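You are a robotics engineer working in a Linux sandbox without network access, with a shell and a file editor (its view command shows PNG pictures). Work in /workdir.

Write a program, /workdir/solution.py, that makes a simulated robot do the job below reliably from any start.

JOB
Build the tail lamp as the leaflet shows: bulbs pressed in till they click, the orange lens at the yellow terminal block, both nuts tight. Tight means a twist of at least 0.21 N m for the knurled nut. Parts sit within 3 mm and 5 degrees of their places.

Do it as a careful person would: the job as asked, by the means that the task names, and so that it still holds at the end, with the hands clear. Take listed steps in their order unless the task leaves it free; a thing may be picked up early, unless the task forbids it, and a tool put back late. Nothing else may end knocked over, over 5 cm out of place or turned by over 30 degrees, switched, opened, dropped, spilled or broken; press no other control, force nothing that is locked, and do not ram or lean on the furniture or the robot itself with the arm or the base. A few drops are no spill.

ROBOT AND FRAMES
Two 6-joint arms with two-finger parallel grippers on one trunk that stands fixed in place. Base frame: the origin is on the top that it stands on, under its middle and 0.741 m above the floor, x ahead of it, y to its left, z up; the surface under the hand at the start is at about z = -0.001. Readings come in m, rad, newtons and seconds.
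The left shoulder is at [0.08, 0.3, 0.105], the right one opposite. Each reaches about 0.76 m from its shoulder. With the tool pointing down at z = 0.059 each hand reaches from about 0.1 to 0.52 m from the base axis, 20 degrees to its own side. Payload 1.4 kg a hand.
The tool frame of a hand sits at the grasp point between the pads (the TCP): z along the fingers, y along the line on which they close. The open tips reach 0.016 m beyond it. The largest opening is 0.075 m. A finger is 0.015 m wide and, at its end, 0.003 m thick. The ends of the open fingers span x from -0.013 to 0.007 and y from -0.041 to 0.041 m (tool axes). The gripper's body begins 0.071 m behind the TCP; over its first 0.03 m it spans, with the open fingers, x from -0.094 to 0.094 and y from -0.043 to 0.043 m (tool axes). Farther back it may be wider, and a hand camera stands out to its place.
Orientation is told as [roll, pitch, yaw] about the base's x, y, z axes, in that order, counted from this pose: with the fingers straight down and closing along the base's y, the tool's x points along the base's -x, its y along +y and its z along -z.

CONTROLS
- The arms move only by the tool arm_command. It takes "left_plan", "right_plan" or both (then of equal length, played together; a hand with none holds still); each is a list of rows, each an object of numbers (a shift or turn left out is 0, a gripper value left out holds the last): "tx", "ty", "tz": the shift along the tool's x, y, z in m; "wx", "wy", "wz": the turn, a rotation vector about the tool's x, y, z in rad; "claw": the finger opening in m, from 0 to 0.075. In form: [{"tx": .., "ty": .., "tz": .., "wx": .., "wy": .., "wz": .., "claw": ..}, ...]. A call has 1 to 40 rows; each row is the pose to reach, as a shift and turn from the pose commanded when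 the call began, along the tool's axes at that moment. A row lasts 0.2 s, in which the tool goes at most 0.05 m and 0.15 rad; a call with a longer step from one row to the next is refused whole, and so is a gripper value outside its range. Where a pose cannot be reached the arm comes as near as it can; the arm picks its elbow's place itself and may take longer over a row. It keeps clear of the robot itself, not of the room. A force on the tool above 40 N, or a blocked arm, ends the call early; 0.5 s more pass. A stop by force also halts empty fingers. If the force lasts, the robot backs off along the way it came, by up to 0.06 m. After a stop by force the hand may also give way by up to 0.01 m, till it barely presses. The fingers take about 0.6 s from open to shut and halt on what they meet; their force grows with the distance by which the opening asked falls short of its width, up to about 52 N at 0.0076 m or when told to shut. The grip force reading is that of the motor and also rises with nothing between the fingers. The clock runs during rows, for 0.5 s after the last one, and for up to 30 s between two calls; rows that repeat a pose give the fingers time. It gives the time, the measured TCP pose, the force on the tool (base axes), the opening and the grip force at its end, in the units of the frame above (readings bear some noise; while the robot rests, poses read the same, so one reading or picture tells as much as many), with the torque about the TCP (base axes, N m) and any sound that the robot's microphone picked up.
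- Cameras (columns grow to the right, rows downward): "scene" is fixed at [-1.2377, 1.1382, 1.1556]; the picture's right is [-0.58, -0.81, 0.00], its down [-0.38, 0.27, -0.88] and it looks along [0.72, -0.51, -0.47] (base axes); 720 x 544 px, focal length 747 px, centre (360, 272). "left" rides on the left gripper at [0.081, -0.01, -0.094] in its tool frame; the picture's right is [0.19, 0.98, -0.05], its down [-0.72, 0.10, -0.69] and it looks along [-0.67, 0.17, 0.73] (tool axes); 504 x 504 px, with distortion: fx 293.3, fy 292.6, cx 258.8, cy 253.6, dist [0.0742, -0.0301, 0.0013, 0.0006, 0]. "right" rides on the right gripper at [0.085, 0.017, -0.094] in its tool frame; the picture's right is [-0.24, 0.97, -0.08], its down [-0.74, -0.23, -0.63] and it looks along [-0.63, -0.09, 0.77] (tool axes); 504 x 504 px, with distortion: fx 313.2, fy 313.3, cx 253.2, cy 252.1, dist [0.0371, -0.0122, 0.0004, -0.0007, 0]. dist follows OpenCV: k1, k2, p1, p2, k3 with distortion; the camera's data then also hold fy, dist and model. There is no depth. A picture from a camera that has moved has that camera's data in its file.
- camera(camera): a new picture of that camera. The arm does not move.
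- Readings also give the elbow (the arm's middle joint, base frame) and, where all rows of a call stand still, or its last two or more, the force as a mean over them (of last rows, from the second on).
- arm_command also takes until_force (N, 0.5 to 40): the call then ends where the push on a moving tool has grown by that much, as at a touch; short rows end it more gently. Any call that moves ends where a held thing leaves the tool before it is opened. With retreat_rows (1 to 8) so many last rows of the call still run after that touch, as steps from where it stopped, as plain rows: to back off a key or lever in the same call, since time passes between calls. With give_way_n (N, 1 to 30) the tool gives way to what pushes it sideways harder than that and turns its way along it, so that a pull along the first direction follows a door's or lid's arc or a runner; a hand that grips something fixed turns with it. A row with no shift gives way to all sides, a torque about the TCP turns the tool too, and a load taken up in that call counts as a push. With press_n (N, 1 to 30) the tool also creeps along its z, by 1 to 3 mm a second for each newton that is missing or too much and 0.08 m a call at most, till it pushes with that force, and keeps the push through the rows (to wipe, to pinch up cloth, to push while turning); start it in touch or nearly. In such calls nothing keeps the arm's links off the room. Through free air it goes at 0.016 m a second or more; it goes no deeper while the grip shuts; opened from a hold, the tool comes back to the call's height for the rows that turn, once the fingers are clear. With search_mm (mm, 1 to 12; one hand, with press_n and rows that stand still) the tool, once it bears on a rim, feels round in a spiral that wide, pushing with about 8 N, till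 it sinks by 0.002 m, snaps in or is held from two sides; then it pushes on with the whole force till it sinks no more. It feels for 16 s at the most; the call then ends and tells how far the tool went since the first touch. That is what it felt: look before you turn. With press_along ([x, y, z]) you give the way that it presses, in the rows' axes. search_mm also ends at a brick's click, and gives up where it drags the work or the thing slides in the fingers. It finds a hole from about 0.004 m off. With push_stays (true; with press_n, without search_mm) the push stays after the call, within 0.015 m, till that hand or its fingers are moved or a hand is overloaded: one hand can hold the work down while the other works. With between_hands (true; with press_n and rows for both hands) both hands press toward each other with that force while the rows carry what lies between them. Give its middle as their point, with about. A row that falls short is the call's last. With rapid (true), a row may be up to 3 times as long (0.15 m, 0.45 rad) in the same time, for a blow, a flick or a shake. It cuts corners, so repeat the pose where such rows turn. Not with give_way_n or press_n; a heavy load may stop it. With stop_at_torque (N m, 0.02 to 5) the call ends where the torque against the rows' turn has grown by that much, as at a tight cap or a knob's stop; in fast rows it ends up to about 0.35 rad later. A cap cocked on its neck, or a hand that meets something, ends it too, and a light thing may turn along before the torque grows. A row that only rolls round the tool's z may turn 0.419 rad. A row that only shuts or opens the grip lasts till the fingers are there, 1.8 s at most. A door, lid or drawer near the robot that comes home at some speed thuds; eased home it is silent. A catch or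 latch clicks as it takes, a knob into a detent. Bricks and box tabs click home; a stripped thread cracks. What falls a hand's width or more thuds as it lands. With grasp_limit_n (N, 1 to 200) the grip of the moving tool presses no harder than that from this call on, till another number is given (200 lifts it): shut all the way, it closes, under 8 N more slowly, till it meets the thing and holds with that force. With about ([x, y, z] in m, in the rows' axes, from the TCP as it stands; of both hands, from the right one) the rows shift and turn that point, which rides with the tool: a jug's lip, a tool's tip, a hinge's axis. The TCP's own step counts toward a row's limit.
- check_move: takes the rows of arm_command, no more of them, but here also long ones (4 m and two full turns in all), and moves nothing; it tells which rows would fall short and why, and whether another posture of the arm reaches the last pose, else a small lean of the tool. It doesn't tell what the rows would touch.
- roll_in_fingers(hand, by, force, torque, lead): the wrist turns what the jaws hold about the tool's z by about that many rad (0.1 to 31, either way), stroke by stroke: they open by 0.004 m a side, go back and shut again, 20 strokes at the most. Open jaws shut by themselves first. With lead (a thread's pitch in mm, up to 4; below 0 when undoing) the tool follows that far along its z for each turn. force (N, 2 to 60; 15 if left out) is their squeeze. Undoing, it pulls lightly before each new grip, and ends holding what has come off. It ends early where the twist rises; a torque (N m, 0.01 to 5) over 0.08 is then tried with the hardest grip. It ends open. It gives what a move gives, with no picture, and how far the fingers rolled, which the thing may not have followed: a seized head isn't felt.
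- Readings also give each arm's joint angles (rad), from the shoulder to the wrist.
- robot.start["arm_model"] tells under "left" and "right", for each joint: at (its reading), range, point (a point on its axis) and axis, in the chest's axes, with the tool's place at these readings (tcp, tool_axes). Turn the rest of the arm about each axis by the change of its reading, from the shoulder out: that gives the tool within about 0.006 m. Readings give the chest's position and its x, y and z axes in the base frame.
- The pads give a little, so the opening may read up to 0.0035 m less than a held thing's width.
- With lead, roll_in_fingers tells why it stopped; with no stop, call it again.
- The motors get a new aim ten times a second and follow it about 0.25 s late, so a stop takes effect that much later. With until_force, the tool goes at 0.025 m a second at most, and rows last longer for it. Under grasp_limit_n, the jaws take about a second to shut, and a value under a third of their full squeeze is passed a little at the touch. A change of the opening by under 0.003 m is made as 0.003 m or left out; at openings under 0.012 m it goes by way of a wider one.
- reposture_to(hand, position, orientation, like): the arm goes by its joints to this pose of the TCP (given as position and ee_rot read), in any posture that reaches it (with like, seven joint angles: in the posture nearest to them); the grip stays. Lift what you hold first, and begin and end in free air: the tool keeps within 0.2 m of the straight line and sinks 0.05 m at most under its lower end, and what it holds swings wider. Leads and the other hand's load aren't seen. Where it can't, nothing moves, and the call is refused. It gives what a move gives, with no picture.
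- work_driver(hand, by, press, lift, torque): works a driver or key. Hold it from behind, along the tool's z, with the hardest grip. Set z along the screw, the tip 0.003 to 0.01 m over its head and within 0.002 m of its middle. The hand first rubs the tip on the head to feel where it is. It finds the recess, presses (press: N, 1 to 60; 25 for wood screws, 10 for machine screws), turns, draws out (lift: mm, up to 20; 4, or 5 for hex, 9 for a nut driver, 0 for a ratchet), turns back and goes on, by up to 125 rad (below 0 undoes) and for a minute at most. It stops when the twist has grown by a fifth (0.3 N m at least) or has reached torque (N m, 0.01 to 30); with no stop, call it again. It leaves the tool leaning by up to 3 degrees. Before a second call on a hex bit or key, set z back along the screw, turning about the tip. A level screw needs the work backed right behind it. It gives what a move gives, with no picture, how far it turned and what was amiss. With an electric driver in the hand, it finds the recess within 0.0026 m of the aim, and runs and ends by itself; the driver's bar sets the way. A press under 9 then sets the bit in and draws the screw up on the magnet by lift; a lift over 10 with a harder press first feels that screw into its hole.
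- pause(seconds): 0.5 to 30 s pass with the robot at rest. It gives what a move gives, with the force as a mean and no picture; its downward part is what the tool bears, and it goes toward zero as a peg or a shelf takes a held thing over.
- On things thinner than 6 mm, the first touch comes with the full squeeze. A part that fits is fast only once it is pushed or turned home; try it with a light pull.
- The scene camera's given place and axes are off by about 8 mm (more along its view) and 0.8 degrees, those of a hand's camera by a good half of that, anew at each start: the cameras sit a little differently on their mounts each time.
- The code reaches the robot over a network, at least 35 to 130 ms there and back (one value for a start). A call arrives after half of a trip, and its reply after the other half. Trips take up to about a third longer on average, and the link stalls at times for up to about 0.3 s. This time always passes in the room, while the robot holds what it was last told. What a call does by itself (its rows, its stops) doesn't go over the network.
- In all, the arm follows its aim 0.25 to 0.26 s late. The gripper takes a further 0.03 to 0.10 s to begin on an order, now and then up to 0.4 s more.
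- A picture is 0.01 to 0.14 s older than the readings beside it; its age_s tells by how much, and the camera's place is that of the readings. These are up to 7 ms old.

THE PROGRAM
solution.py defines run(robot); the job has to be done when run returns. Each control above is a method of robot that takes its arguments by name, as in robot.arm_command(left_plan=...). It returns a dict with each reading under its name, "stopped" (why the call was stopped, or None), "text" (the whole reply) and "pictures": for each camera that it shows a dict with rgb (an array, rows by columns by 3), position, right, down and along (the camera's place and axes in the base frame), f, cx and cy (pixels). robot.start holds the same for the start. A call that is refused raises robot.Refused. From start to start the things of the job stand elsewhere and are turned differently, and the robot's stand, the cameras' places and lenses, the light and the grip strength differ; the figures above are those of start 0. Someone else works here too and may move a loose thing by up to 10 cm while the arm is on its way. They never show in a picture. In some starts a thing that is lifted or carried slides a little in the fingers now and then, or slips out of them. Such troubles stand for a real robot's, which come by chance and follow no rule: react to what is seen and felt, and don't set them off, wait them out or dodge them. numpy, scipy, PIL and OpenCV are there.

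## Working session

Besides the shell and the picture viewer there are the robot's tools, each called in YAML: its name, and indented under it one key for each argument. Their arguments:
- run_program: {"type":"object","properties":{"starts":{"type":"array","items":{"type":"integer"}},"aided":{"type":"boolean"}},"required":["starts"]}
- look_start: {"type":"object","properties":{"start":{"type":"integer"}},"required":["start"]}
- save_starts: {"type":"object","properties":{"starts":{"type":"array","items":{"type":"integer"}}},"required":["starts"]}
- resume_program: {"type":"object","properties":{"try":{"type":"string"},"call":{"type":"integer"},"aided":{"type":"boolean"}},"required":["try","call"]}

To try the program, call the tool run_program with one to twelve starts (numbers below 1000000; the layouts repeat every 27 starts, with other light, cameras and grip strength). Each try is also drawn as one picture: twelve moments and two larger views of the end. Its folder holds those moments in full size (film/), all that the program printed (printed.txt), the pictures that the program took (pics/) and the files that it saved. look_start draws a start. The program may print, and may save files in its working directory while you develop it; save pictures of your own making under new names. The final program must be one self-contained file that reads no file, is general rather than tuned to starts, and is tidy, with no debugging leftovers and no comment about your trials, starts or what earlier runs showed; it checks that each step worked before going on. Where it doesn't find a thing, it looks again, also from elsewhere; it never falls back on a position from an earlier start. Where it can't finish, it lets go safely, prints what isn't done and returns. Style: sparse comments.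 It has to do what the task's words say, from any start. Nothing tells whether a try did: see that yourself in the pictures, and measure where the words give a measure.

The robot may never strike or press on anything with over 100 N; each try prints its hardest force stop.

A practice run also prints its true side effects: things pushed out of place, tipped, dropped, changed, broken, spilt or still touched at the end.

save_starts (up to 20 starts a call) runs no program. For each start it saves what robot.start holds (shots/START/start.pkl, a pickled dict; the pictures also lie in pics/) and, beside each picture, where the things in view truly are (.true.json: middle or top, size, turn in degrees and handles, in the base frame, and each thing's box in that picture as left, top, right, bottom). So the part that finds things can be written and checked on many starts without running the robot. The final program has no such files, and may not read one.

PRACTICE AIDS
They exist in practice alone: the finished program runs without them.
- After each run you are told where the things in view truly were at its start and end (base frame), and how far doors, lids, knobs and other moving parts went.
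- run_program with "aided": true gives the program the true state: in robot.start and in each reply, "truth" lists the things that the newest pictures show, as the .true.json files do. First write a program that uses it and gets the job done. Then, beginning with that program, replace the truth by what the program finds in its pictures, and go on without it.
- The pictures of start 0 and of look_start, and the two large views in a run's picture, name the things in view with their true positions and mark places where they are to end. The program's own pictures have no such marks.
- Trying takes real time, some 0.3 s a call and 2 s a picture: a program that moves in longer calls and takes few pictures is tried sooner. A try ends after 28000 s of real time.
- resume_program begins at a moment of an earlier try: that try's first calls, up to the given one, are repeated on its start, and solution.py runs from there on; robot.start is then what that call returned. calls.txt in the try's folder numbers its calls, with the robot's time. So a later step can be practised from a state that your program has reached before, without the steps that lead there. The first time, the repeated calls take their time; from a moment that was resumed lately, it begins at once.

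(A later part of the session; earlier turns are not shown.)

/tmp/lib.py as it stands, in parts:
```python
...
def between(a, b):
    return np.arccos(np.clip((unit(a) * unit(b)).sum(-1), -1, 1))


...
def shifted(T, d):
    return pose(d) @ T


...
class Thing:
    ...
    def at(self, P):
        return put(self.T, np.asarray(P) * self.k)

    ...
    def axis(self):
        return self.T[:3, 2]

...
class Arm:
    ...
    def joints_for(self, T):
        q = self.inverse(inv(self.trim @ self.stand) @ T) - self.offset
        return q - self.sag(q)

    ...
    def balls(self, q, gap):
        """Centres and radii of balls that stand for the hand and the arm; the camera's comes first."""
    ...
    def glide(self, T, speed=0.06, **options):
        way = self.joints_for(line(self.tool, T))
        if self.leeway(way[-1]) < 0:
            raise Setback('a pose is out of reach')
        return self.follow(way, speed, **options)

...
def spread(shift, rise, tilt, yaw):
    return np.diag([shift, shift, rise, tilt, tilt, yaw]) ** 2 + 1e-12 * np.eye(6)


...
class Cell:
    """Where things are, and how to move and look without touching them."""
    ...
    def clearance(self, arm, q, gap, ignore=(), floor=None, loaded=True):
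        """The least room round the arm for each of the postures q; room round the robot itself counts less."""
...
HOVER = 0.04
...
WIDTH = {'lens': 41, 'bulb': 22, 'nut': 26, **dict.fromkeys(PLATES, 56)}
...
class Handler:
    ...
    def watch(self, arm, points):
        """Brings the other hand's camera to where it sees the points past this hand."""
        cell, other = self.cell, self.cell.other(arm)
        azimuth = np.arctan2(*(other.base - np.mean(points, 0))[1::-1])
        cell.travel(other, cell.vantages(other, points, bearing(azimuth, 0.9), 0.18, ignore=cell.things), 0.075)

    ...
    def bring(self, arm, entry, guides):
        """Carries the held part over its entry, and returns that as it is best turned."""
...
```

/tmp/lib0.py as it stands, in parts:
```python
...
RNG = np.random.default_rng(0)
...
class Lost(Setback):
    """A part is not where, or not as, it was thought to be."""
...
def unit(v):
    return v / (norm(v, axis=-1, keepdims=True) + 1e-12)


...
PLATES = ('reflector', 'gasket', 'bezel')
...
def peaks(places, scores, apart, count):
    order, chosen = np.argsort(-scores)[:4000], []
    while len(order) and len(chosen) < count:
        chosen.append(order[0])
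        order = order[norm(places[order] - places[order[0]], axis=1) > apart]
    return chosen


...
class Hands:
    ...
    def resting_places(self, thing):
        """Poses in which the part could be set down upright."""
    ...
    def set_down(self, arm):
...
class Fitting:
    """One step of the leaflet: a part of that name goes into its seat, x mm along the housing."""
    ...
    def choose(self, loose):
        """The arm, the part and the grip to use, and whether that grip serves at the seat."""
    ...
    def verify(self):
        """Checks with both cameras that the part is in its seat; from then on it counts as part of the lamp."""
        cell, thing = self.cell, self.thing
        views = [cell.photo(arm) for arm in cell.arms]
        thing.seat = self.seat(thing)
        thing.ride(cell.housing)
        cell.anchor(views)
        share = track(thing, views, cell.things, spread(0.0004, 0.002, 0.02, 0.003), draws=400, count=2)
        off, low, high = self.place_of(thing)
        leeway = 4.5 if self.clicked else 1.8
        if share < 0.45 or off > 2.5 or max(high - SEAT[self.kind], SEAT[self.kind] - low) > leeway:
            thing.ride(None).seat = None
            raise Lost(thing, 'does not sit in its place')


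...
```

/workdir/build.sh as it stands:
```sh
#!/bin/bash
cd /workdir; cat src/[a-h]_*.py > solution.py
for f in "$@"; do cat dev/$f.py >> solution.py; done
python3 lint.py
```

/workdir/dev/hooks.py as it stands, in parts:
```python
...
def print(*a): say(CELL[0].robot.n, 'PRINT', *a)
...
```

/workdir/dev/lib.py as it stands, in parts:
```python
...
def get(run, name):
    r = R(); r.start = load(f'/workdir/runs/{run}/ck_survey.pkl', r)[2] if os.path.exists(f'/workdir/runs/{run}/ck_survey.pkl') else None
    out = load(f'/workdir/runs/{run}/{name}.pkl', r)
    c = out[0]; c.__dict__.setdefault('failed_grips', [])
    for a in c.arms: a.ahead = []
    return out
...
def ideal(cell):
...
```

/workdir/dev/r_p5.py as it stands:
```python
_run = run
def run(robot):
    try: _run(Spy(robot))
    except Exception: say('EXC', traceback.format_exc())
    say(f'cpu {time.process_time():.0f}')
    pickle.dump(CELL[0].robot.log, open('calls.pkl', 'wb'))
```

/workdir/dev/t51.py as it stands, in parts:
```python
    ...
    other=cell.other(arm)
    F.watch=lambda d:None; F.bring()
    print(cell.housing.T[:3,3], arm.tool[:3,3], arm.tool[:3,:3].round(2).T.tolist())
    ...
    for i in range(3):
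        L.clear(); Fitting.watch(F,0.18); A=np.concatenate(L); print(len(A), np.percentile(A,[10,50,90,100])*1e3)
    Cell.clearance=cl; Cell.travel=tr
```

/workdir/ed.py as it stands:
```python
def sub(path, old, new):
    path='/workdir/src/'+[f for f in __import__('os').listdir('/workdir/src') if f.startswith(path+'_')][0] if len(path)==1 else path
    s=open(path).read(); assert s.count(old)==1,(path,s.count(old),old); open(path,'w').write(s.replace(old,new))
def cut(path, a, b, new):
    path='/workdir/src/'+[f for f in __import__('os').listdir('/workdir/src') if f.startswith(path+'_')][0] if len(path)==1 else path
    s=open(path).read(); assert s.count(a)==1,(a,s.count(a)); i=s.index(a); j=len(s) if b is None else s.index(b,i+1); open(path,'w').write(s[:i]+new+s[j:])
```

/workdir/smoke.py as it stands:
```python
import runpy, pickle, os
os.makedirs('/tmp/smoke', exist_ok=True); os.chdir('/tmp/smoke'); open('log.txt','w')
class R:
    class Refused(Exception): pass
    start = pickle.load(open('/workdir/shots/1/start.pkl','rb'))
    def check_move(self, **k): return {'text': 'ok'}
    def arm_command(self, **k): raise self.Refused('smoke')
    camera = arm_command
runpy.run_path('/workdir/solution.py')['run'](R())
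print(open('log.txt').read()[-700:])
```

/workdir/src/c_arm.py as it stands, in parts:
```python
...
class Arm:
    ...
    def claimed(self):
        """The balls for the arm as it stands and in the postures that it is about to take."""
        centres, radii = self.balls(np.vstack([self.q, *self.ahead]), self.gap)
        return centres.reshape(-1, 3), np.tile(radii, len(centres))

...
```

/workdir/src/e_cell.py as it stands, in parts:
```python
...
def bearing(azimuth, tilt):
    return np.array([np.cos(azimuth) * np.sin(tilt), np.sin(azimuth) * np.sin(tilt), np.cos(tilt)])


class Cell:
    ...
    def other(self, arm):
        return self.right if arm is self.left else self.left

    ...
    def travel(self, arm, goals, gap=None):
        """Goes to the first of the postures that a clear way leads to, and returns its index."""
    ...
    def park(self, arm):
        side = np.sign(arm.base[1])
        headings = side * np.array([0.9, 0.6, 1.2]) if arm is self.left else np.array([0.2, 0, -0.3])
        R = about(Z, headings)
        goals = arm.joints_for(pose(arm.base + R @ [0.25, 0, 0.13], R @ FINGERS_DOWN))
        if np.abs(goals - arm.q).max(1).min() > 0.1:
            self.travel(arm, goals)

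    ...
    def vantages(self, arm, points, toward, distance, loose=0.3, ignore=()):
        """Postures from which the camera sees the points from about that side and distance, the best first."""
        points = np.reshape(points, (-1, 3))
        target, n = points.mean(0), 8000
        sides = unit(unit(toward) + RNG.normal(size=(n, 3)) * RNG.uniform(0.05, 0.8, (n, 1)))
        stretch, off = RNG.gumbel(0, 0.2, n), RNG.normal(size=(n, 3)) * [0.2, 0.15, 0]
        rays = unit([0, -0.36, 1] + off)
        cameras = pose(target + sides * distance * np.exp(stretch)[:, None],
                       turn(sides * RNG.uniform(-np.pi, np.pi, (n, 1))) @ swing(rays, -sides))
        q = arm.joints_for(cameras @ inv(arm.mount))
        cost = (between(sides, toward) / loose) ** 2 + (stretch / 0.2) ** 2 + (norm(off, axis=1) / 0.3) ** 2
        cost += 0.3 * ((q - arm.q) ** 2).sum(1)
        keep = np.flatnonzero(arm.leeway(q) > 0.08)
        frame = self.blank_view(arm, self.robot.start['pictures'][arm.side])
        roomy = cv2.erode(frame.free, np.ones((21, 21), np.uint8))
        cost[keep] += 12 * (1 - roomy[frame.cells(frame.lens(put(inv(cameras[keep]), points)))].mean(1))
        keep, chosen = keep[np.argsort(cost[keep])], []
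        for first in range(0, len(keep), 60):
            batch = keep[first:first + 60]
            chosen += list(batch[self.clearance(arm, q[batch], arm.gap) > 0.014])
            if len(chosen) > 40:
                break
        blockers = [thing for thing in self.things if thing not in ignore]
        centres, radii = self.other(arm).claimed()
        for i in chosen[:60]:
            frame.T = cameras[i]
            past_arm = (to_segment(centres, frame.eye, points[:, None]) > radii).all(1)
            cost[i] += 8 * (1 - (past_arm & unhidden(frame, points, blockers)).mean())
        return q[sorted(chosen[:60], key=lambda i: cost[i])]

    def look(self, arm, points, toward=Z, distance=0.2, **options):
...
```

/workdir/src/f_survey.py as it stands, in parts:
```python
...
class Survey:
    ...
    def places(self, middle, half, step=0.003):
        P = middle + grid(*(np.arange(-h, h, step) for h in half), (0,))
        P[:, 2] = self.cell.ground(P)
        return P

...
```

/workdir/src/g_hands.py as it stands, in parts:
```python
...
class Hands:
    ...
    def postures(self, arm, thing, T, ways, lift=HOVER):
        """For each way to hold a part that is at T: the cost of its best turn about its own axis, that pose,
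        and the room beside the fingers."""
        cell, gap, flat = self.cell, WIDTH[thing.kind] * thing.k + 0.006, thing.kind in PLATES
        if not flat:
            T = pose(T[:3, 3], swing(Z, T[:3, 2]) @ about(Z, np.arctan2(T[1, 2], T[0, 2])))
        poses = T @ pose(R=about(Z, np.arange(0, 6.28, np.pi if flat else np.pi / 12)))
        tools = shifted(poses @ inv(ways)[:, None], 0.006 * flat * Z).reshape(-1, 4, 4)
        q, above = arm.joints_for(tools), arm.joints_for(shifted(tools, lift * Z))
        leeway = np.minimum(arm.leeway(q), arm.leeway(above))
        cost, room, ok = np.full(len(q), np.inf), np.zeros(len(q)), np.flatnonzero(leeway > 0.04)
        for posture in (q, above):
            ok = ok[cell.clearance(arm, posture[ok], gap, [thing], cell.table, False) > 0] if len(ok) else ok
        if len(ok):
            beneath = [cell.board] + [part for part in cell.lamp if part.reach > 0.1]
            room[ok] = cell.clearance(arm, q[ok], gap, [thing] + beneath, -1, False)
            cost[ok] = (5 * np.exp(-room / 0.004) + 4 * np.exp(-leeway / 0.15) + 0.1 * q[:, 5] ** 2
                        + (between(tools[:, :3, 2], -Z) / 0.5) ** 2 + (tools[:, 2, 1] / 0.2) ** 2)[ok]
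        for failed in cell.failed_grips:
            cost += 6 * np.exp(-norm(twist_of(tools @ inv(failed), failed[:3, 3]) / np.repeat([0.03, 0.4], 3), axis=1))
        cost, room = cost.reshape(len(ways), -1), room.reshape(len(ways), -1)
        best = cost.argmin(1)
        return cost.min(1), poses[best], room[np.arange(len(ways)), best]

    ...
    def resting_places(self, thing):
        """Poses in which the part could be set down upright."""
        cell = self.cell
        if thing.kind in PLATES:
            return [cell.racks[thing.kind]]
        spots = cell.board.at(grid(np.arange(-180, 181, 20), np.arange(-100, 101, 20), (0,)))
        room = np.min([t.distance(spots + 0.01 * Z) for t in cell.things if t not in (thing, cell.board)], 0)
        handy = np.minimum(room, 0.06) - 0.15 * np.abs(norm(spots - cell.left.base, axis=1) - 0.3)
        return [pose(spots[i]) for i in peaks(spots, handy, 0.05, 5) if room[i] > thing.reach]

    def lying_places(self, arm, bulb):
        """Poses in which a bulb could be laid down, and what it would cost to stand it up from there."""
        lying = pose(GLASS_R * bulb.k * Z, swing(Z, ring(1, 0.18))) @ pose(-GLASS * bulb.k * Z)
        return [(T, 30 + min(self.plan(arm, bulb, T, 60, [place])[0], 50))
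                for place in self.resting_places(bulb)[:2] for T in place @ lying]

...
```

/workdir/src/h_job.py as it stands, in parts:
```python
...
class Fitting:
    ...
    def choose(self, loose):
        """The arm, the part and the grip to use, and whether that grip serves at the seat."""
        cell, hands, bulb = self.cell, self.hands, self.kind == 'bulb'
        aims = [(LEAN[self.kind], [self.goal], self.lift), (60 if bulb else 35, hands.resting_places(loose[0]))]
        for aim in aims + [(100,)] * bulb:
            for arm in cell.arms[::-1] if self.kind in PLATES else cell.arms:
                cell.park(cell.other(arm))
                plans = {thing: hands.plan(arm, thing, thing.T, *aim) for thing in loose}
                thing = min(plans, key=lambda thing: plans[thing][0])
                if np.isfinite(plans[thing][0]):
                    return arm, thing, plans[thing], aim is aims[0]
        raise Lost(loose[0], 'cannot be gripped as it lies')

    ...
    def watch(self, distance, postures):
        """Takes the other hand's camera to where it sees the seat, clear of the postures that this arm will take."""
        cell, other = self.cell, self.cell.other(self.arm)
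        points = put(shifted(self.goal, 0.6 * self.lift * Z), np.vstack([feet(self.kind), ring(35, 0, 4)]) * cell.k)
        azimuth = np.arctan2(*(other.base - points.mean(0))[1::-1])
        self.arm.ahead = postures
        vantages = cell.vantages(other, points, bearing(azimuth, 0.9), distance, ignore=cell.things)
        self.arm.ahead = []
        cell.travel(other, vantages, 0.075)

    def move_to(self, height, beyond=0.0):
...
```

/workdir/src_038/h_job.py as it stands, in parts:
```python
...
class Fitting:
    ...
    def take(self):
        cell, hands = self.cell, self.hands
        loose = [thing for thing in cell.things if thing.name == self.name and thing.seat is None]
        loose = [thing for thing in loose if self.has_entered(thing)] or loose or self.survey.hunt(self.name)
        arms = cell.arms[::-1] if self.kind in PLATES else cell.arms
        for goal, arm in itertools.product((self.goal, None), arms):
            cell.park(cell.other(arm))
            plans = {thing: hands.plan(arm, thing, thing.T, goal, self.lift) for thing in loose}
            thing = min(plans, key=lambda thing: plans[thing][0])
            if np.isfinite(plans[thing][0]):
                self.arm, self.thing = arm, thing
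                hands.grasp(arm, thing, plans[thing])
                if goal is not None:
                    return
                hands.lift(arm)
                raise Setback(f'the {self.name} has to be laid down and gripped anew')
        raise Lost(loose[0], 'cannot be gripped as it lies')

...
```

```bash
cd /workdir && python3 - <<'E'
from ed import *
sub('h',"spread(0.0004, 0.002, 0.02, 0.003)","spread(0.0002, 0.002, 0.015, 0.003)")
E
grep -n "cpu {time.process_time():.0f}')" dev/r_p5.py dev/hooks.py | cut -c1-100
sed -i "s/    say(f'cpu {time.process_time():.0f}')$/    import resource; say(f'cpu {time.process_time():.0f} rss {resource.getrusage(0).ru_maxrss \/\/ 1024}')/" dev/r_p5.py; cat dev/r_p5.py
cat > dev/t54.py <<'E'
from lib import *
import glob
for f in sorted(glob.glob('../runs/038_start*/ck_survey.pkl')):
    run=f.split('/')[2]; cell=get(run,'ck_survey')[0]; ideal(cell); H=Hands(cell)
    for b in [t for t in cell.things if t.kind=='bulb' and t.axis[2]<0.9]:
        F=Fitting(cell,'bulb',0); o=f'{run[-3:]} {(b.pivot*1e3).round()} {b.axis.round(2)}'; t=time.time()
        try:
          for i in range(4):
            arm,thing,plan,ready=F.choose([b])
            tool=plan[1]@inv(plan[2])
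            o+=f' | {arm.side[0]} c{plan[0]:.0f} g{np.degrees(np.arctan2(plan[2][0,2],-plan[2][2,2])):.0f} t{np.degrees(between(tool[:3,2],-Z)):.0f} cl{cell.clearance(arm,arm.joints_for(tool)[None],.028,[b],cell.table,False)[0]*1e3:.1f}'
            if ready: break
            b.T=plan[1]; arm.q=arm.joints_for(shifted(tool,HOVER*Z)); arm.held,arm.grip,arm.gap=b,plan[2],.022
            H.set_down(arm); o+=f' -> {(b.pivot*1e3).round()} t{np.degrees(between(arm.tool[:3,2],-Z)):.0f}'
        except Setback as e: o+=' '+str(e)
        print(o,f'{time.time()-t:.0f}s'); cell.things.remove(b)
E
cd dev; python3 t54.py | sed 's/  */ /g; s/\. / /g'
```

```text
dev/r_p5.py:5:    say(f'cpu {time.process_time():.0f}')
dev/hooks.py:72:    say(self.cell.robot.n, 'STEP', self.name, self.x, f'cpu {time.process_time():.0f
dev/hooks.py:84:    c = self.cell; say(c.robot.n, 'SEARCH', name, [t.pivot * 1e3 for t in r], np.arr
_run = run
def run(robot):
    try: _run(Spy(robot))
    except Exception: say('EXC', traceback.format_exc())
    import resource; say(f'cpu {time.process_time():.0f} rss {resource.getrusage(0).ru_maxrss // 1024}')
    pickle.dump(CELL[0].robot.log, open('calls.pkl', 'wb'))
164 [431 320 13.] [-0.64 0.53 0.56] | l c3 g20 t36 cl5.5 0s
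164 [311 275 12.] [ 0.97 -0.11 0.2 ] | l c1 g-80 t2 cl7.2 -> [395 414 8.] t0 | l c4 g-40 t40 cl1.5 -> [418 60 22.] t40 | l c1 g-15 t15 cl15.8 2s
165 [385 318 15.] [-0.96 -0.1 0.25] | l c5 g40 t36 cl5.4 -> [337 425 24.] t40 | l c1 g-5 t5 cl17.0 0s
165 [307 350 15.] [-0.11 -0.96 0.26] | l c6 g75 t0 cl2.4 -> [337 425 9.] t5 | l c5 g45 t35 cl0.2 -> [337 425 24.] t45 | l c1 g-5 t5 cl17.0 2s
166 [426 365 13.] [-0.96 0.2 0.21] | l c5 g45 t33 cl4.6 -> [251 439 23.] t45 | l c0 g-5 t5 cl15.7 0s
166 [351 329 13.] [-0.55 -0.81 0.18] | l c5 g40 t40 cl0.4 -> [251 439 23.] t40 | l c0 g-5 t5 cl15.7 1s
167 [554 350 12.] [ 0.9 -0.41 0.17] | l c2 g-100 t20 cl6.7 -> [384 238 15.] t20 | l c5 g45 t35 cl0.2 -> [276 368 30.] t45 | l c1 g-5 t5 cl17.2 1s
167 [349 336 20.] [-0.05 0.99 0.1 ] | l c8 g-50 t34 cl3.8 -> [359 181 30.] t50 | l c1 g-5 t5 cl17.0 0s
167 [316 315 35.] [0.39 0.59 0.71] | l c4 g-20 t25 cl13.1 0s
168 [299 324 16.] [-0.98 0.04 0.19] | l c7 g45 t36 cl1.8 -> [348 428 26.] t45 | l c0 g-5 t5 cl17.9 0s
168 [417 353 15.] [-0.52 -0.83 0.2 ] | l c7 g40 t39 cl3.0 -> [348 428 26.] t40 | l c0 g-5 t5 cl17.9 1s
169 [334 310 15.] [-0.9 0.4 0.18] | l c6 g40 t40 cl3.7 -> [322 407 24.] t40 | l c0 g-5 t5 cl15.8 0s
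170 [325 326 17.] [-0.9 -0.38 0.21] | l c11 g50 t31 cl0.8 -> [379 326 27.] t50 | l c0 g-5 t5 cl16.0 0s
171 [344 286 19.] [0.95 0.21 0.24] | l c3 g-85 t9 cl4.1 -> [353 370 13.] t5 | l c6 g-55 t25 cl1.3 -> [415 32 27.] t55 | l c1 g-15 t15 cl14.8 2s
171 [459 260 11.] [ 0.79 0.6 -0.16] | l c3 g-100 t1 cl3.5 -> [353 370 13.] t20 | l c6 g-50 t30 cl1.2 -> [415 32 27.] t50 | l c1 g-15 t15 cl14.8 1s
172 [322 271 13.] [-0.18 -0.96 0.21] | l c5 g-55 t23 cl5.8 -> [296 59 22.] t55 | l c0 g-5 t5 cl15.0 1s
172 [445 348 5.] [-0.5 -0.84 0.21] | l c6 g40 t40 cl0.6 -> [221 379 22.] t40 | l c0 g-5 t5 cl15.3 1s
173 [272 381 20.] [-0.92 0.34 0.18] | l c5 g40 t39 cl5.8 -> [284 414 31.] t40 | l c1 g-5 t5 cl18.9 1s
173 [416 337 20.] [ 0.26 -0.94 0.21] | l c7 g-75 t3 cl2.4 -> [413 412 15.] t5 | l c5 g50 t30 cl1.3 -> [413 412 31.] t50 | l c1 g-10 t10 cl18.3 2s
173 [299 320 20.] [-0.83 0.49 0.26] | l c12 g20 t56 cl0.6 0s
174 [312 401 13.] [-0.89 -0.4 0.22] | l c5 g40 t37 cl6.0 -> [199 513 24.] t40 | l c0 g-5 t5 cl18.7 0s
174 [434 434 13.] [ 0.52 -0.83 0.2 ] | l c9 g50 t29 cl3.4 -> [199 513 24.] t50 | l c0 g-5 t5 cl18.7 0s
```

```bash
cd /workdir && python3 - <<'E'
from ed import *
cut('g',"        cost, room, ok = np.full(len(q), np.inf)","        for failed in",'''        clear, room = np.where(leeway > 0.04, 1.0, 0), np.zeros(len(q))
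        for posture in (q, above):
            ok = clear > 0
            clear[ok] = np.clip(cell.clearance(arm, posture[ok], gap, [thing], cell.table, False), 0, clear[ok])
        beneath = [cell.board] + [part for part in cell.lamp if part.reach > 0.1]
        room[ok] = cell.clearance(arm, q[ok], gap, [thing] + beneath, -1, False)
        cost = (4 * np.exp(-room / 0.004) + 4 * np.exp(-clear / 0.003) + 4 * np.exp(-leeway / 0.15) + 0.1 * q[:, 5] ** 2
                + (between(tools[:, :3, 2], -Z) / 0.5) ** 2 + (tools[:, 2, 1] / 0.2) ** 2)
        cost[clear == 0] = np.inf
''')
sub('g',"""        return [(T, 30 + min(self.plan(arm, bulb, T, 60, [place])[0], 50))
                for place in self.resting_places(bulb)[:2] for T in place @ lying]""","""        places = self.resting_places(bulb)
        return [(T, min(self.plan(arm, bulb, T, 60, places)[0], 50)) for place in places[:4] for T in place @ lying]""")
sub('g',"peaks(spots, handy, 0.05, 5)","peaks(spots, handy, 0.06, 7)")
cut('h',"        for aim in aims + [(100,)] * bulb:","        raise Lost(loose[0]",'''        arms = cell.arms[::-1] if self.kind in PLATES else cell.arms
        for limit, arm, aim in itertools.product((11 if bulb else np.inf, np.inf), arms, aims + [(100,)] * bulb):
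            cell.park(cell.other(arm))
            plans = {thing: hands.plan(arm, thing, thing.T, *aim) for thing in loose}
            thing = min(plans, key=lambda thing: plans[thing][0])
            if plans[thing][0] < limit:
                return arm, thing, plans[thing], aim is aims[0]
''')
E
cd dev; python3 t54.py | sed 's/  */ /g; s/\. / /g'
```

```text
164 [431 320 13.] [-0.64 0.53 0.56] | l c4 g20 t36 cl5.5 0s
164 [311 275 12.] [ 0.97 -0.11 0.2 ] | l c2 g-80 t2 cl7.2 -> [395 414 8.] t0 | l c7 g-40 t40 cl1.5 -> [418 60 22.] t40 | l c1 g-15 t15 cl15.8 5s
165 [385 318 15.] [-0.96 -0.1 0.25] | l c6 g40 t36 cl5.4 -> [337 425 24.] t40 | l c1 g-5 t5 cl17.0 1s
165 [307 350 15.] [-0.11 -0.96 0.26] | l c8 g75 t0 cl2.4 -> [337 425 9.] t5 | l c7 g-40 t40 cl1.5 -> [373 69 23.] t40 | l c1 g-10 t10 cl16.4 7s
166 [426 365 13.] [-0.96 0.2 0.21] | l c6 g45 t33 cl4.6 -> [251 439 23.] t45 | l c1 g-5 t5 cl15.7 1s
166 [351 329 13.] [-0.55 -0.81 0.18] | l c6 g45 t35 cl3.6 -> [251 439 23.] t45 | l c1 g-5 t5 cl15.7 1s
167 [554 350 12.] [ 0.9 -0.41 0.17] | l c3 g-100 t20 cl6.7 -> [276 368 15.] t20 | l c8 g-50 t30 cl1.8 -> [377 379 30.] t50 | l c1 g-5 t5 cl17.1 6s
167 [349 336 20.] [-0.05 0.99 0.1 ] | l c8 g-50 t34 cl3.8 -> [357 381 30.] t50 | l c1 g-5 t5 cl17.1 1s
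167 [316 315 35.] [0.39 0.59 0.71] | l c5 g-20 t25 cl13.1 0s
168 [299 324 16.] [-0.98 0.04 0.19] | l c9 g45 t36 cl1.8 -> [348 428 26.] t45 | l c1 g-5 t5 cl17.9 0s
168 [417 353 15.] [-0.52 -0.83 0.2 ] | l c8 g45 t34 cl3.2 -> [348 428 26.] t45 | l c1 g-5 t5 cl17.9 1s
169 [334 310 15.] [-0.9 0.4 0.18] | l c7 g40 t40 cl3.7 -> [322 407 24.] t40 | l c1 g-5 t5 cl15.8 1s
170 [325 326 17.] [-0.9 -0.38 0.21] | l c6 g80 t15 cl3.1 -> [341 364 13.] t0 | l c7 g-40 t40 cl1.3 -> [380 96 27.] t40 | l c1 g-5 t5 cl16.0 6s
171 [344 286 19.] [0.95 0.21 0.24] | l c4 g-90 t14 cl4.5 -> [221 368 13.] t10 | l c8 g-50 t30 cl1.3 -> [353 370 27.] t50 | l c1 g-5 t5 cl15.7 6s
171 [459 260 11.] [ 0.79 0.6 -0.16] | l c4 g-100 t1 cl3.5 -> [221 368 13.] t20 | l c8 g-50 t30 cl1.3 -> [353 370 27.] t50 | l c1 g-5 t5 cl15.7 6s
172 [322 271 13.] [-0.18 -0.96 0.21] | l c7 g45 t33 cl4.3 -> [221 379 22.] t45 | l c1 g-5 t5 cl15.3 1s
172 [445 348 5.] [-0.5 -0.84 0.21] | l c9 g40 t40 cl0.6 -> [221 379 22.] t40 | l c1 g-5 t5 cl15.3 1s
173 [272 381 20.] [-0.92 0.34 0.18] | l c6 g40 t39 cl5.8 -> [284 414 31.] t40 | l c1 g-5 t5 cl18.9 1s
173 [416 337 20.] [ 0.26 -0.94 0.21] | l c8 g-75 t3 cl2.4 -> [284 414 15.] t5 | l c7 g-45 t35 cl2.5 -> [433 348 31.] t45 | l c1 g-10 t10 cl18.5 6s
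173 [299 320 20.] [-0.83 0.49 0.26] | l c9 g35 t40 cl2.1 -> [346 242 31.] t35 | l c1 g-5 t5 cl18.9 1s
174 [312 401 13.] [-0.89 -0.4 0.22] | l c5 g40 t37 cl6.0 -> [199 513 24.] t40 | l c1 g-5 t5 cl18.7 1s
174 [434 434 13.] [ 0.52 -0.83 0.2 ] | l c11 g50 t29 cl3.4 -> [199 513 24.] t50 | l c1 g-5 t5 cl18.7 1s
```

```bash
cd /workdir && ./build.sh dbg hooks r_p5 && OMP_NUM_THREADS=1 python3 smoke.py | tail -5; cd dev; sed -i 's/F.watch=lambda d:None/F.watch=lambda d,p:P.append(p)/; s/Fitting.watch(F,0.18)/Fitting.watch(F,0.18,P[-1])/; s/^import glob/import glob; P=[]/' t51.py; time python3 t51.py | grep -v "^\["; df -h /workdir | tail -1
```

```text
5 PRINT While withdrawing: smoke.
6 PRINT While withdrawing: smoke.
6 PRINT Not done: reflector, bulb, bulb, bulb, gasket, orange lens, red lens, white lens, bezel, nut, nut
cpu 0 rss 121

goals 0
4130 [-90.09 -52.86 -26.77  13.44]
goals 1
4077 [-92.06 -53.56 -27.05  28.  ]
goals 0
4038 [-92.52 -53.57 -26.45   7.37]
goals 8
4637 [-88.1  -47.65 -20.6   26.75]
goals 5
4641 [-86.44 -48.42 -21.9   18.71]
goals 10
4588 [-87.81 -48.35 -21.16  23.59]
goals 42
4080 [-82.74 -52.26 -26.06  28.  ]
goals 43
4148 [-83.89 -51.56 -25.41  28.  ]
goals 45
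4080 [-82.77 -51.05 -26.41  28.  ]
/dev/vda        252G  7.9G   74G  10% /
real	0m16.842s
user	0m14.410s
sys	0m2.425s
```

```bash
cd /workdir/dev && cat > t55.py <<'E'
from lib import *
import glob; P=[]
for run,n,name,x in (('038_start165',90,'reflector',0),):
    fs=sorted(glob.glob(f'../runs/{run}/d*_grasp.pkl')); f=min(fs,key=lambda f:abs(int(f.split('/d')[-1][:4])-n))
    cell,views,thing,T=get(run,f.split('/')[-1][:-4]); ideal(cell)
    arm=views[0].arm; F=Fitting(cell,name,x); F.arm,F.thing=arm,thing
    arm.glide(shifted(arm.tool,-HOVER*Z)); arm.held,arm.grip=thing,inv(arm.tool)@thing.T; arm.gap=WIDTH[thing.kind]*cell.k
    arm.glide(shifted(arm.tool,HOVER*Z))
    o=cell.other(arm)
    F.watch=lambda d,p:P.append(p); F.bring()
    cl=Cell.clearance; L=[]
    def spy(self,a,q,*b,**k):
        r=cl(self,a,q,*b,**k); L.append(q); return r
    Cell.clearance=spy; Cell.travel=lambda s,a,g,gap:print('goals',len(g))
    Fitting.watch(F,0.18,P[-1]); Q=np.vstack(L); Cell.clearance=cl
    c,r=o.balls(Q,o.gap); c2,r2=arm.claimed()
    d=norm(c[:,0]-cell.housing.at([0,0,55]),axis=1)
    floor=(c[...,2]-r)[:,r<.04].min(1)-cell.floor
    apart=np.array([(norm(x[:,None]-c2,axis=-1)-r[:,None]-r2).min()-.02 for x in c])
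    tot=np.concatenate([cell.clearance(o,Q[i:i+100],o.gap) for i in range(0,len(Q),100)])
    for a,b in ((0,.18),(.18,.22),(.22,.26),(.26,.3),(.3,.4),(.4,1)):
        m=(d>a)&(d<=b); print(a,m.sum(),(floor[m]>.014).sum(),(apart[m]>.014).sum(),((floor>.014)&(apart>.014))[m].sum(),(tot[m]>.014).sum())
    print(o.limits)
E
python3 t55.py
```

```text
goals 0
0 1414 586 218 0 0
0.18 1984 1050 499 8 0
0.22 634 385 228 16 0
0.26 90 48 43 1 0
0.3 8 0 8 0 0
0.4 0 0 0 0 0
[[-2.58  3.02]
 [-1.54  2.06]
 [ 0.42  3.05]
 [-1.54  1.54]
 [ 0.03  3.11]
 [-2.06  2.06]]
```

```bash
cd /workdir && python3 - <<'E'
from ed import *
sub('e',"""        sides = unit(unit(toward) + RNG.normal(size=(n, 3)) * RNG.uniform(0.05, 0.8, (n, 1)))
        stretch, off = RNG.gumbel(0, 0.2, n),""","""        scatter = RNG.uniform(0.25, 1.5, n) ** 2
        sides = unit(unit(toward) + RNG.normal(size=(n, 3)) * scatter[:, None])
        sides[:, 2] = np.abs(sides[:, 2])
        stretch, off = RNG.normal(0.15 * scatter, 0.2),""")
E
cd dev; python3 t55.py | head -7; python3 t51.py | grep -v "^\["
```

```text
goals 0
0 1073 410 170 0 0
0.18 1598 819 458 7 0
0.22 626 338 264 5 0
0.26 87 33 55 1 0
0.3 6 0 6 0 0
0.4 0 0 0 0 0
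goals 0
3390 [-95.13 -53.22 -26.25   5.5 ]
goals 0
3477 [-96.39 -54.05 -26.69  13.54]
goals 0
3478 [-95.94 -54.92 -27.49   3.57]
goals 3
4168 [-91.07 -48.94 -21.06  15.97]
goals 4
4111 [-89.99 -49.69 -20.98  28.  ]
goals 7
4084 [-92.07 -49.29 -21.74  28.  ]
goals 14
3539 [-83.34 -52.28 -25.6   28.  ]
goals 24
3531 [-83.97 -51.96 -25.69  28.  ]
goals 16
3509 [-83.29 -51.61 -25.25  28.  ]
```

```bash
cd /workdir && python3 - <<'E'
from ed import *
cut('e',"        scatter = RNG.uniform(0.25"," RNG.normal(size=(n, 3)) * [0.2, 0.15, 0]","""        sides = unit(unit(toward) + RNG.normal(size=(n, 3)) * RNG.uniform(0.05, 0.9, (n, 1)))
        stretch, off = RNG.normal(size=n) * 0.2,""")
sub('e',"""        return q[sorted(chosen[:60], key=lambda i: cost[i])]
""","""        found = q[sorted(chosen[:60], key=lambda i: cost[i])]
        if len(found) < 4 and distance < 0.36:
            return np.vstack([found, self.vantages(arm, points, toward, 1.35 * distance, loose, ignore)])
        return found
""")
sub('e',"points.mean(0), 8000","points.mean(0), 7000")
E
cd dev; python3 t55.py | head -7; time python3 t51.py | grep -v "^\["
```

```text
goals 0
0 1884 728 292 0 0
0.18 2611 1337 771 11 0
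0.22 1439 854 533 13 0
0.26 345 144 205 4 0
0.3 64 8 56 0 0
0.4 0 0 0 0 0
goals 0
6343 [-96.39 -54.44 -26.98  12.7 ]
goals 3
6320 [-97.45 -54.33 -26.33  22.54]
goals 1
6243 [-97.73 -54.24 -26.52  19.74]
goals 11
7330 [-88.38 -47.75 -20.11  28.  ]
goals 7
7421 [-87.75 -47.74 -19.02  15.91]
goals 8
7401 [-88.3  -47.95 -20.01  28.  ]
goals 5
3656 [-84.87 -53.75 -30.42  28.  ]
goals 45
5919 [-83.3  -51.61 -23.68  28.  ]
goals 4
3618 [-84.78 -53.32 -29.87  26.35]
real	0m22.998s
user	0m19.325s
sys	0m3.671s
```

```bash
cd /workdir && python3 - <<'E'
from ed import *
sub('e',"""        if len(found) < 4 and distance < 0.36:
            return np.vstack([found, self.vantages(arm, points, toward, 1.35 * distance, loose, ignore)])
""","""        if len(found) < 4 and distance < 0.36:
            aside = bearing(RNG.uniform(0, 2 * np.pi), 1.2) + unit(toward)
            return np.vstack([found, self.vantages(arm, points, aside, 1.15 * distance, loose, ignore)])
""")
sub('h',"""        cell.travel(other, vantages, 0.075)
""","""        if len(vantages):
            cell.travel(other, vantages, 0.075)
""")
E
cd dev; time python3 t51.py | grep -v "^\[" | grep goals | tr '\n' ' '; cd ..; ./build.sh dbg hooks r_p5 && OMP_NUM_THREADS=1 python3 smoke.py | tail -3
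```

```text
goals 3 goals 5 goals 4 goals 7 goals 7 goals 8 goals 50 goals 8 goals 8 6 PRINT Not done: reflector, bulb, bulb, bulb, gasket, orange lens, red lens, white lens, bezel, nut, nut
cpu 0 rss 121

real	0m21.886s
user	0m19.027s
sys	0m2.860s
```

run_program:
  starts: [175,176,177,178,179,180,181,183]

```text
start 175: the program ran to its end; ended at 1260 s after 855 calls; force stops 0; side effects: none; picture: runs/039_start175/film.png
truly, at the start (base frame, m): lamp housing middle [0.255, 0.155, 0.03], turned -87.0 degrees; reflector plate middle [0.283, -0.275, 0.012], turned -87.0 degrees; cork gasket middle [0.362, -0.27, 0.013], turned 93.0 degrees; lamp bezel middle [0.44, -0.266, 0.011], turned 91.0 degrees; orange lens middle [0.343, 0.187, 0.016], turned 5.0 degrees; red lens middle [0.387, 0.084, 0.016], turned -134.0 degrees; white lens middle [0.43, 0.241, 0.016], turned -173.0 degrees; push-in bulb middle [0.299, 0.328, 0.011], turned -71.0 degrees; push-in bulb middle [0.321, 0.394, 0.011], turned -71.0 degrees; push-in bulb middle [0.362, 0.307, 0.011], turned 15.0 degrees; knurled nut middle [0.42, 0.42, 0.009], turned -134.0 degrees; plate board middle [0.357, -0.271, 0.001], turned -87.0 degrees; lamp board middle [0.329, 0.234, 0.001], turned -87.0 degrees; tail lamp leaflet middle [0.632, 0.05, 0.125], turned -87.0 degrees
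truly, at the end (base frame, m): lamp housing middle [0.254, 0.155, 0.03], turned -87.0 degrees; reflector plate middle [0.263, 0.156, 0.028], turned -87.0 degrees; cork gasket middle [0.262, 0.156, 0.034], turned 93.0 degrees; lamp bezel middle [0.262, 0.156, 0.041], turned 93.0 degrees; orange lens middle [0.165, 0.229, 0.007], turned -168.0 degrees; red lens middle [0.262, 0.157, 0.045], turned -148.0 degrees; white lens middle [0.265, 0.097, 0.045], turned 135.0 degrees; push-in bulb middle [0.259, 0.215, 0.033], turned 94.0 degrees; knurled nut middle [0.256, 0.275, 0.054], turned 54.0 degrees; knurled nut middle [0.269, 0.036, 0.054], turned 93.0 degrees; plate board middle [0.357, -0.271, 0.001], turned -87.0 degrees; lamp board middle [0.328, 0.234, 0.001], turned -87.0 degrees; tail lamp leaflet middle [0.632, 0.05, 0.125], turned -87.0 degrees

start 176: the program ran to its end; ended at 1561 s after 1089 calls; force stops 0; side effects: none; picture: runs/039_start176/film.png
truly, at the start (base frame, m): lamp housing middle [0.204, 0.195, 0.033], turned -84.0 degrees; reflector plate middle [0.251, -0.239, 0.017], turned -84.0 degrees; cork gasket middle [0.326, -0.231, 0.018], turned 96.0 degrees; lamp bezel middle [0.402, -0.223, 0.016], turned 96.0 degrees; orange lens middle [0.301, 0.204, 0.02], turned -28.0 degrees; red lens middle [0.305, 0.308, 0.02], turned -59.0 degrees; push-in bulb middle [0.225, 0.372, 0.024], turned -149.0 degrees; push-in bulb middle [0.245, 0.342, 0.016], turned -133.0 degrees; push-in bulb middle [0.361, 0.337, 0.016], turned 175.0 degrees; knurled nut middle [0.286, 0.415, 0.014], turned 82.0 degrees; plate board middle [0.321, -0.231, 0.007], turned -84.0 degrees; lamp board middle [0.269, 0.271, 0.007], turned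 -84.0 degrees; tail lamp leaflet middle [0.586, 0.092, 0.131], turned -84.0 degrees
truly, at the end (base frame, m): lamp housing middle [0.204, 0.195, 0.033], turned -84.0 degrees; reflector plate middle [0.211, 0.196, 0.032], turned -84.0 degrees; cork gasket middle [0.211, 0.197, 0.037], turned 96.0 degrees; lamp bezel middle [0.212, 0.196, 0.043], turned 96.0 degrees; orange lens middle [0.206, 0.251, 0.047], turned 3.0 degrees; red lens middle [0.211, 0.196, 0.047], turned -124.0 degrees; white lens middle [0.218, 0.141, 0.047], turned 18.0 degrees; knurled nut middle [0.201, 0.306, 0.055], turned 6.0 degrees; knurled nut middle [0.223, 0.086, 0.055], turned -53.0 degrees; plate board middle [0.321, -0.231, 0.007], turned -84.0 degrees; lamp board middle [0.269, 0.271, 0.007], turned -84.0 degrees; tail lamp leaflet middle [0.586, 0.092, 0.131], turned -84.0 degrees

start 177: the program ran to its end; ended at 1679 s after 1152 calls; force stops 0; side effects: none; picture: runs/039_start177/film.png
truly, at the start (base frame, m): lamp housing middle [0.267, 0.124, 0.03], turned -93.0 degrees; reflector plate middle [0.24, -0.311, 0.015], turned -93.0 degrees; cork gasket middle [0.319, -0.317, 0.016], turned -93.0 degrees; lamp bezel middle [0.422, -0.317, 0.014], turned 72.0 degrees; orange lens middle [0.391, 0.106, 0.017], turned 176.0 degrees; red lens middle [0.377, 0.004, 0.017], turned -80.0 degrees; white lens middle [0.425, 0.214, 0.017], turned 166.0 degrees; push-in bulb middle [0.294, 0.3, 0.021], turned -63.0 degrees; push-in bulb middle [0.348, 0.262, 0.012], turned 48.0 degrees; push-in bulb middle [0.525, 0.231, 0.005], turned -178.0 degrees; knurled nut middle [0.269, 0.37, 0.011], turned -152.0 degrees; knurled nut middle [0.355,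 0.343, 0.011], turned -133.0 degrees; plate board middle [0.315, -0.315, 0.004], turned -93.0 degrees; lamp board middle [0.342, 0.189, 0.003], turned -93.0 degrees; tail lamp leaflet middle [0.62, -0.046, 0.128], turned -93.0 degrees
truly, at the end (base frame, m): lamp housing middle [0.267, 0.124, 0.03], turned -93.0 degrees; cork gasket middle [0.275, 0.123, 0.033], turned 87.0 degrees; lamp bezel middle [0.275, 0.123, 0.04], turned 87.0 degrees; red lens middle [0.275, 0.123, 0.044], turned -122.0 degrees; white lens middle [0.272, 0.068, 0.044], turned 105.0 degrees; knurled nut middle [0.269, 0.014, 0.052], turned -58.0 degrees; plate board middle [0.315, -0.315, 0.004], turned -93.0 degrees; lamp board middle [0.343, 0.189, 0.003], turned -93.0 degrees; tail lamp leaflet middle [0.62, -0.046, 0.128], turned -93.0 degrees

start 178: the program ran to its end; ended at 1207 s after 837 calls; force stops 0; side effects: none; picture: runs/039_start178/film.png
truly, at the start (base frame, m): lamp housing middle [0.224, 0.198, 0.028], turned -84.0 degrees; reflector plate middle [0.262, -0.24, 0.016], turned -84.0 degrees; cork gasket middle [0.343, -0.23, 0.017], turned 95.0 degrees; lamp bezel middle [0.442, -0.222, 0.018], turned 87.0 degrees; orange lens middle [0.355, 0.306, 0.016], turned 138.0 degrees; red lens middle [0.337, 0.104, 0.016], turned 4.0 degrees; white lens middle [0.339, 0.228, 0.016], turned 34.0 degrees; push-in bulb middle [0.298, 0.413, 0.012], turned 55.0 degrees; plate board middle [0.341, -0.231, 0.005], turned -84.0 degrees; lamp board middle [0.285, 0.271, 0.003], turned -84.0 degrees; tail lamp leaflet middle [0.596, 0.092, 0.128], turned -85.0 degrees
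truly, at the end (base frame, m): lamp housing middle [0.224, 0.198, 0.028], turned -84.0 degrees; reflector plate middle [0.231, 0.199, 0.027], turned -83.0 degrees; cork gasket middle [0.232, 0.199, 0.032], turned 96.0 degrees; lamp bezel middle [0.231, 0.199, 0.038], turned 96.0 degrees; orange lens middle [0.225, 0.251, 0.042], turned 142.0 degrees; red lens middle [0.231, 0.199, 0.042], turned -26.0 degrees; white lens middle [0.237, 0.147, 0.042], turned -18.0 degrees; knurled nut middle [0.243, 0.094, 0.049], turned 104.0 degrees; plate board middle [0.341, -0.231, 0.005], turned -84.0 degrees; lamp board middle [0.285, 0.271, 0.003], turned -84.0 degrees; tail lamp leaflet middle [0.596, 0.092, 0.128], turned -85.0 degrees

start 179: the program ran to its end; ended at 1304 s after 888 calls; force stops 0; side effects: none; picture: runs/039_start179/film.png
truly, at the start (base frame, m): lamp housing middle [0.215, 0.231, 0.029], turned -89.0 degrees; reflector plate middle [0.226, -0.198, 0.011], turned -89.0 degrees; cork gasket middle [0.305, -0.195, 0.012], turned 90.0 degrees; lamp bezel middle [0.38, -0.197, 0.01], turned 91.0 degrees; orange lens middle [0.395, 0.328, 0.014], turned -175.0 degrees; red lens middle [0.328, 0.249, 0.014], turned 180.0 degrees; white lens middle [0.345, 0.145, 0.014], turned 112.0 degrees; push-in bulb middle [0.247, 0.403, 0.019], turned 93.0 degrees; push-in bulb middle [0.298, 0.455, 0.01], turned -23.0 degrees; push-in bulb middle [0.409, 0.414, 0.01], turned -13.0 degrees; knurled nut middle [0.237, 0.473, 0.008], turned 128.0 degrees; knurled nut middle [0.398, 0.483, 0.008], turned 44.0 degrees; plate board middle [0.298, -0.198, 0.0], turned -89.0 degrees; tape board middle [0.324, -0.255, -0.155], turned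 -94.0 degrees; lamp board middle [0.293, 0.307, 0.0], turned -89.0 degrees; engine hood middle [0.194, 0.483, -0.229], turned -90.0 degrees
truly, at the end (base frame, m): lamp housing middle [0.215, 0.232, 0.029], turned -90.0 degrees; reflector plate middle [0.224, 0.232, 0.027], turned -90.0 degrees; cork gasket middle [0.222, 0.233, 0.032], turned 90.0 degrees; lamp bezel middle [0.223, 0.232, 0.04], turned 90.0 degrees; orange lens middle [0.221, 0.292, 0.044], turned -167.0 degrees; red lens middle [0.222, 0.232, 0.044], turned 112.0 degrees; white lens middle [0.223, 0.172, 0.044], turned 76.0 degrees; knurled nut middle [0.222, 0.352, 0.053], turned -121.0 degrees; knurled nut middle [0.224, 0.111, 0.053], turned 155.0 degrees; plate board middle [0.298, -0.198, 0.0], turned -89.0 degrees; lamp board middle [0.293, 0.308, 0.0], turned -90.0 degrees; tape board middle [0.324, -0.255, -0.155], turned -94.0 degrees; engine hood middle [0.194, 0.483, -0.229], turned -90.0 degrees; load bed middle [0.244, -0.251, -0.225], turned -90.0 degrees; bench seat middle [0.241, 0.411, -0.225], turned -90.0 degrees; pickup cab middle [0.243, -0.138, -0.215], turned -90.0 degrees
truly, parts that move: small brown carton left bottom flap turns from 90 (shut) to 0 (open) degrees: 0 at the start, 0 to 0 on the way, 0 at the end; small brown carton front bottom flap turns from 90 (shut) to 0 (open) degrees: 0 at the start, 0 to 0 on the way, 0 at the end

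start 180: the program ran to its end; ended at 1784 s after 1254 calls; force stops 0; side effects: none; picture: runs/039_start180/film.png
truly, at the start (base frame, m): lamp housing middle [0.216, 0.155, 0.033], turned -87.0 degrees; reflector plate middle [0.244, -0.277, 0.017], turned -87.0 degrees; cork gasket middle [0.322, -0.275, 0.018], turned 93.0 degrees; lamp bezel middle [0.395, -0.269, 0.016], turned 93.0 degrees; orange lens middle [0.349, 0.066, 0.019], turned -3.0 degrees; red lens middle [0.361, 0.228, 0.019], turned -62.0 degrees; white lens middle [0.31, 0.155, 0.019], turned -165.0 degrees; push-in bulb middle [0.366, 0.343, 0.015], turned 88.0 degrees; knurled nut middle [0.395, 0.419, 0.013], turned -4.0 degrees; plate board middle [0.315, -0.273, 0.006], turned -87.0 degrees; lamp board middle [0.287, 0.231, 0.006], turned -87.0 degrees; tail lamp leaflet middle [0.589, 0.001, 0.129], turned -86.0 degrees
truly, at the end (base frame, m): lamp housing middle [0.217, 0.156, 0.033], turned -87.0 degrees; reflector plate middle [0.225, 0.157, 0.032], turned -87.0 degrees; cork gasket middle [0.226, 0.156, 0.037], turned 93.0 degrees; lamp bezel middle [0.225, 0.157, 0.044], turned 93.0 degrees; orange lens middle [0.222, 0.214, 0.048], turned 66.0 degrees; red lens middle [0.225, 0.157, 0.048], turned -102.0 degrees; white lens middle [0.228, 0.099, 0.048], turned 165.0 degrees; knurled nut middle [0.231, 0.042, 0.056], turned 137.0 degrees; plate board middle [0.315, -0.273, 0.006], turned -87.0 degrees; lamp board middle [0.287, 0.231, 0.006], turned -87.0 degrees; tail lamp leaflet middle [0.59, 0.001, 0.129], turned -86.0 degrees

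start 181: the program ran to its end; ended at 1279 s after 857 calls; force stops 0; side effects: none; picture: runs/039_start181/film.png
truly, at the start (base frame, m): lamp housing middle [0.253, 0.116, 0.032], turned -95.0 degrees; reflector plate middle [0.206, -0.32, 0.018], turned -95.0 degrees; cork gasket middle [0.292, -0.33, 0.019], turned 85.0 degrees; lamp bezel middle [0.378, -0.334, 0.017], turned -101.0 degrees; orange lens middle [0.364, 0.015, 0.019], turned -76.0 degrees; red lens middle [0.379, 0.101, 0.019], turned -2.0 degrees; white lens middle [0.413, 0.183, 0.019], turned -148.0 degrees; push-in bulb middle [0.285, 0.286, 0.023], turned -54.0 degrees; push-in bulb middle [0.343, 0.259, 0.023], turned -152.0 degrees; push-in bulb middle [0.424, 0.234, 0.015], turned -129.0 degrees; knurled nut middle [0.28, 0.359, 0.013], turned -116.0 degrees; knurled nut middle [0.388, 0.386, 0.006], turned 152.0 degrees; plate board middle [0.286, -0.327, 0.007], turned -95.0 degrees; lamp board middle [0.328, 0.177, 0.006], turned -95.0 degrees; tail lamp leaflet middle [0.605, -0.085, 0.131], turned -95.0 degrees
truly, at the end (base frame, m): lamp housing middle [0.253, 0.116, 0.032], turned -95.0 degrees; reflector plate middle [0.261, 0.114, 0.03], turned 85.0 degrees; cork gasket middle [0.26, 0.114, 0.035], turned -95.0 degrees; lamp bezel middle [0.26, 0.116, 0.042], turned -95.0 degrees; orange lens middle [0.265, 0.169, 0.046], turned -77.0 degrees; red lens middle [0.259, 0.115, 0.046], turned -19.0 degrees; white lens middle [0.256, 0.062, 0.046], turned 154.0 degrees; knurled nut middle [0.251, 0.008, 0.053], turned -140.0 degrees; plate board middle [0.286, -0.327, 0.007], turned -95.0 degrees; tail lamp leaflet middle [0.605, -0.085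, 0.131], turned -95.0 degrees; lamp board middle [0.328, 0.177, 0.006], turned -95.0 degrees

start 183: the program ran to its end; ended at 1323 s after 853 calls; force stops 0; side effects: none; picture: runs/039_start183/film.png
truly, at the start (base frame, m): lamp housing middle [0.273, 0.103, 0.029], turned -95.0 degrees; reflector plate middle [0.226, -0.333, 0.015], turned -95.0 degrees; cork gasket middle [0.305, -0.344, 0.016], turned 83.0 degrees; lamp bezel middle [0.385, -0.348, 0.014], turned 85.0 degrees; orange lens middle [0.384, 0.138, 0.016], turned 8.0 degrees; red lens middle [0.45, 0.194, 0.016], turned 39.0 degrees; white lens middle [0.387, -0.006, 0.016], turned -41.0 degrees; push-in bulb middle [0.324, 0.258, 0.02], turned 15.0 degrees; push-in bulb middle [0.369, 0.3, 0.012], turned 92.0 degrees; push-in bulb middle [0.489, 0.293, 0.01], turned 30.0 degrees; knurled nut middle [0.358, 0.386, 0.003], turned -43.0 degrees; knurled nut middle [0.456, 0.347, 0.01], turned 8.0 degrees; plate board middle [0.301, -0.34, 0.004], turned -95.0 degrees; lamp board middle [0.347, 0.163, 0.003], turned -95.0 degrees; tail lamp leaflet middle [0.626, -0.058, 0.128], turned -96.0 degrees; bench seat middle [0.308, 0.258, -0.219], turned -96.0 degrees
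truly, at the end (base frame, m): lamp housing middle [0.272, 0.104, 0.029], turned -96.0 degrees; reflector plate middle [0.28, 0.104, 0.027], turned 84.0 degrees; cork gasket middle [0.28, 0.104, 0.032], turned -96.0 degrees; lamp bezel middle [0.279, 0.103, 0.038], turned -96.0 degrees; red lens middle [0.279, 0.104, 0.042], turned -36.0 degrees; white lens middle [0.274, 0.051, 0.042], turned -80.0 degrees; knurled nut middle [0.27, -0.002, 0.05], turned -171.0 degrees; plate board middle [0.301, -0.34, 0.004], turned -95.0 degrees; pickup cab middle [0.256, -0.282, -0.213], turned -96.0 degrees; tail lamp leaflet middle [0.626, -0.058, 0.128], turned -96.0 degrees; lamp board middle [0.347, 0.163, 0.003], turned -95.0 degrees; cab roof middle [0.218, -0.171, -0.235], turned -96.0 degrees; engine hood middle [0.27, 0.333, -0.224], turned -96.0 degrees; load bed middle [0.245, -0.393, -0.219], turned -96.0 degrees; model oil drum middle [0.226, -0.088, -0.223], turned -96.0 degrees; model bumper middle [0.236, -0.036, -0.234], turned -96.0 degrees
```

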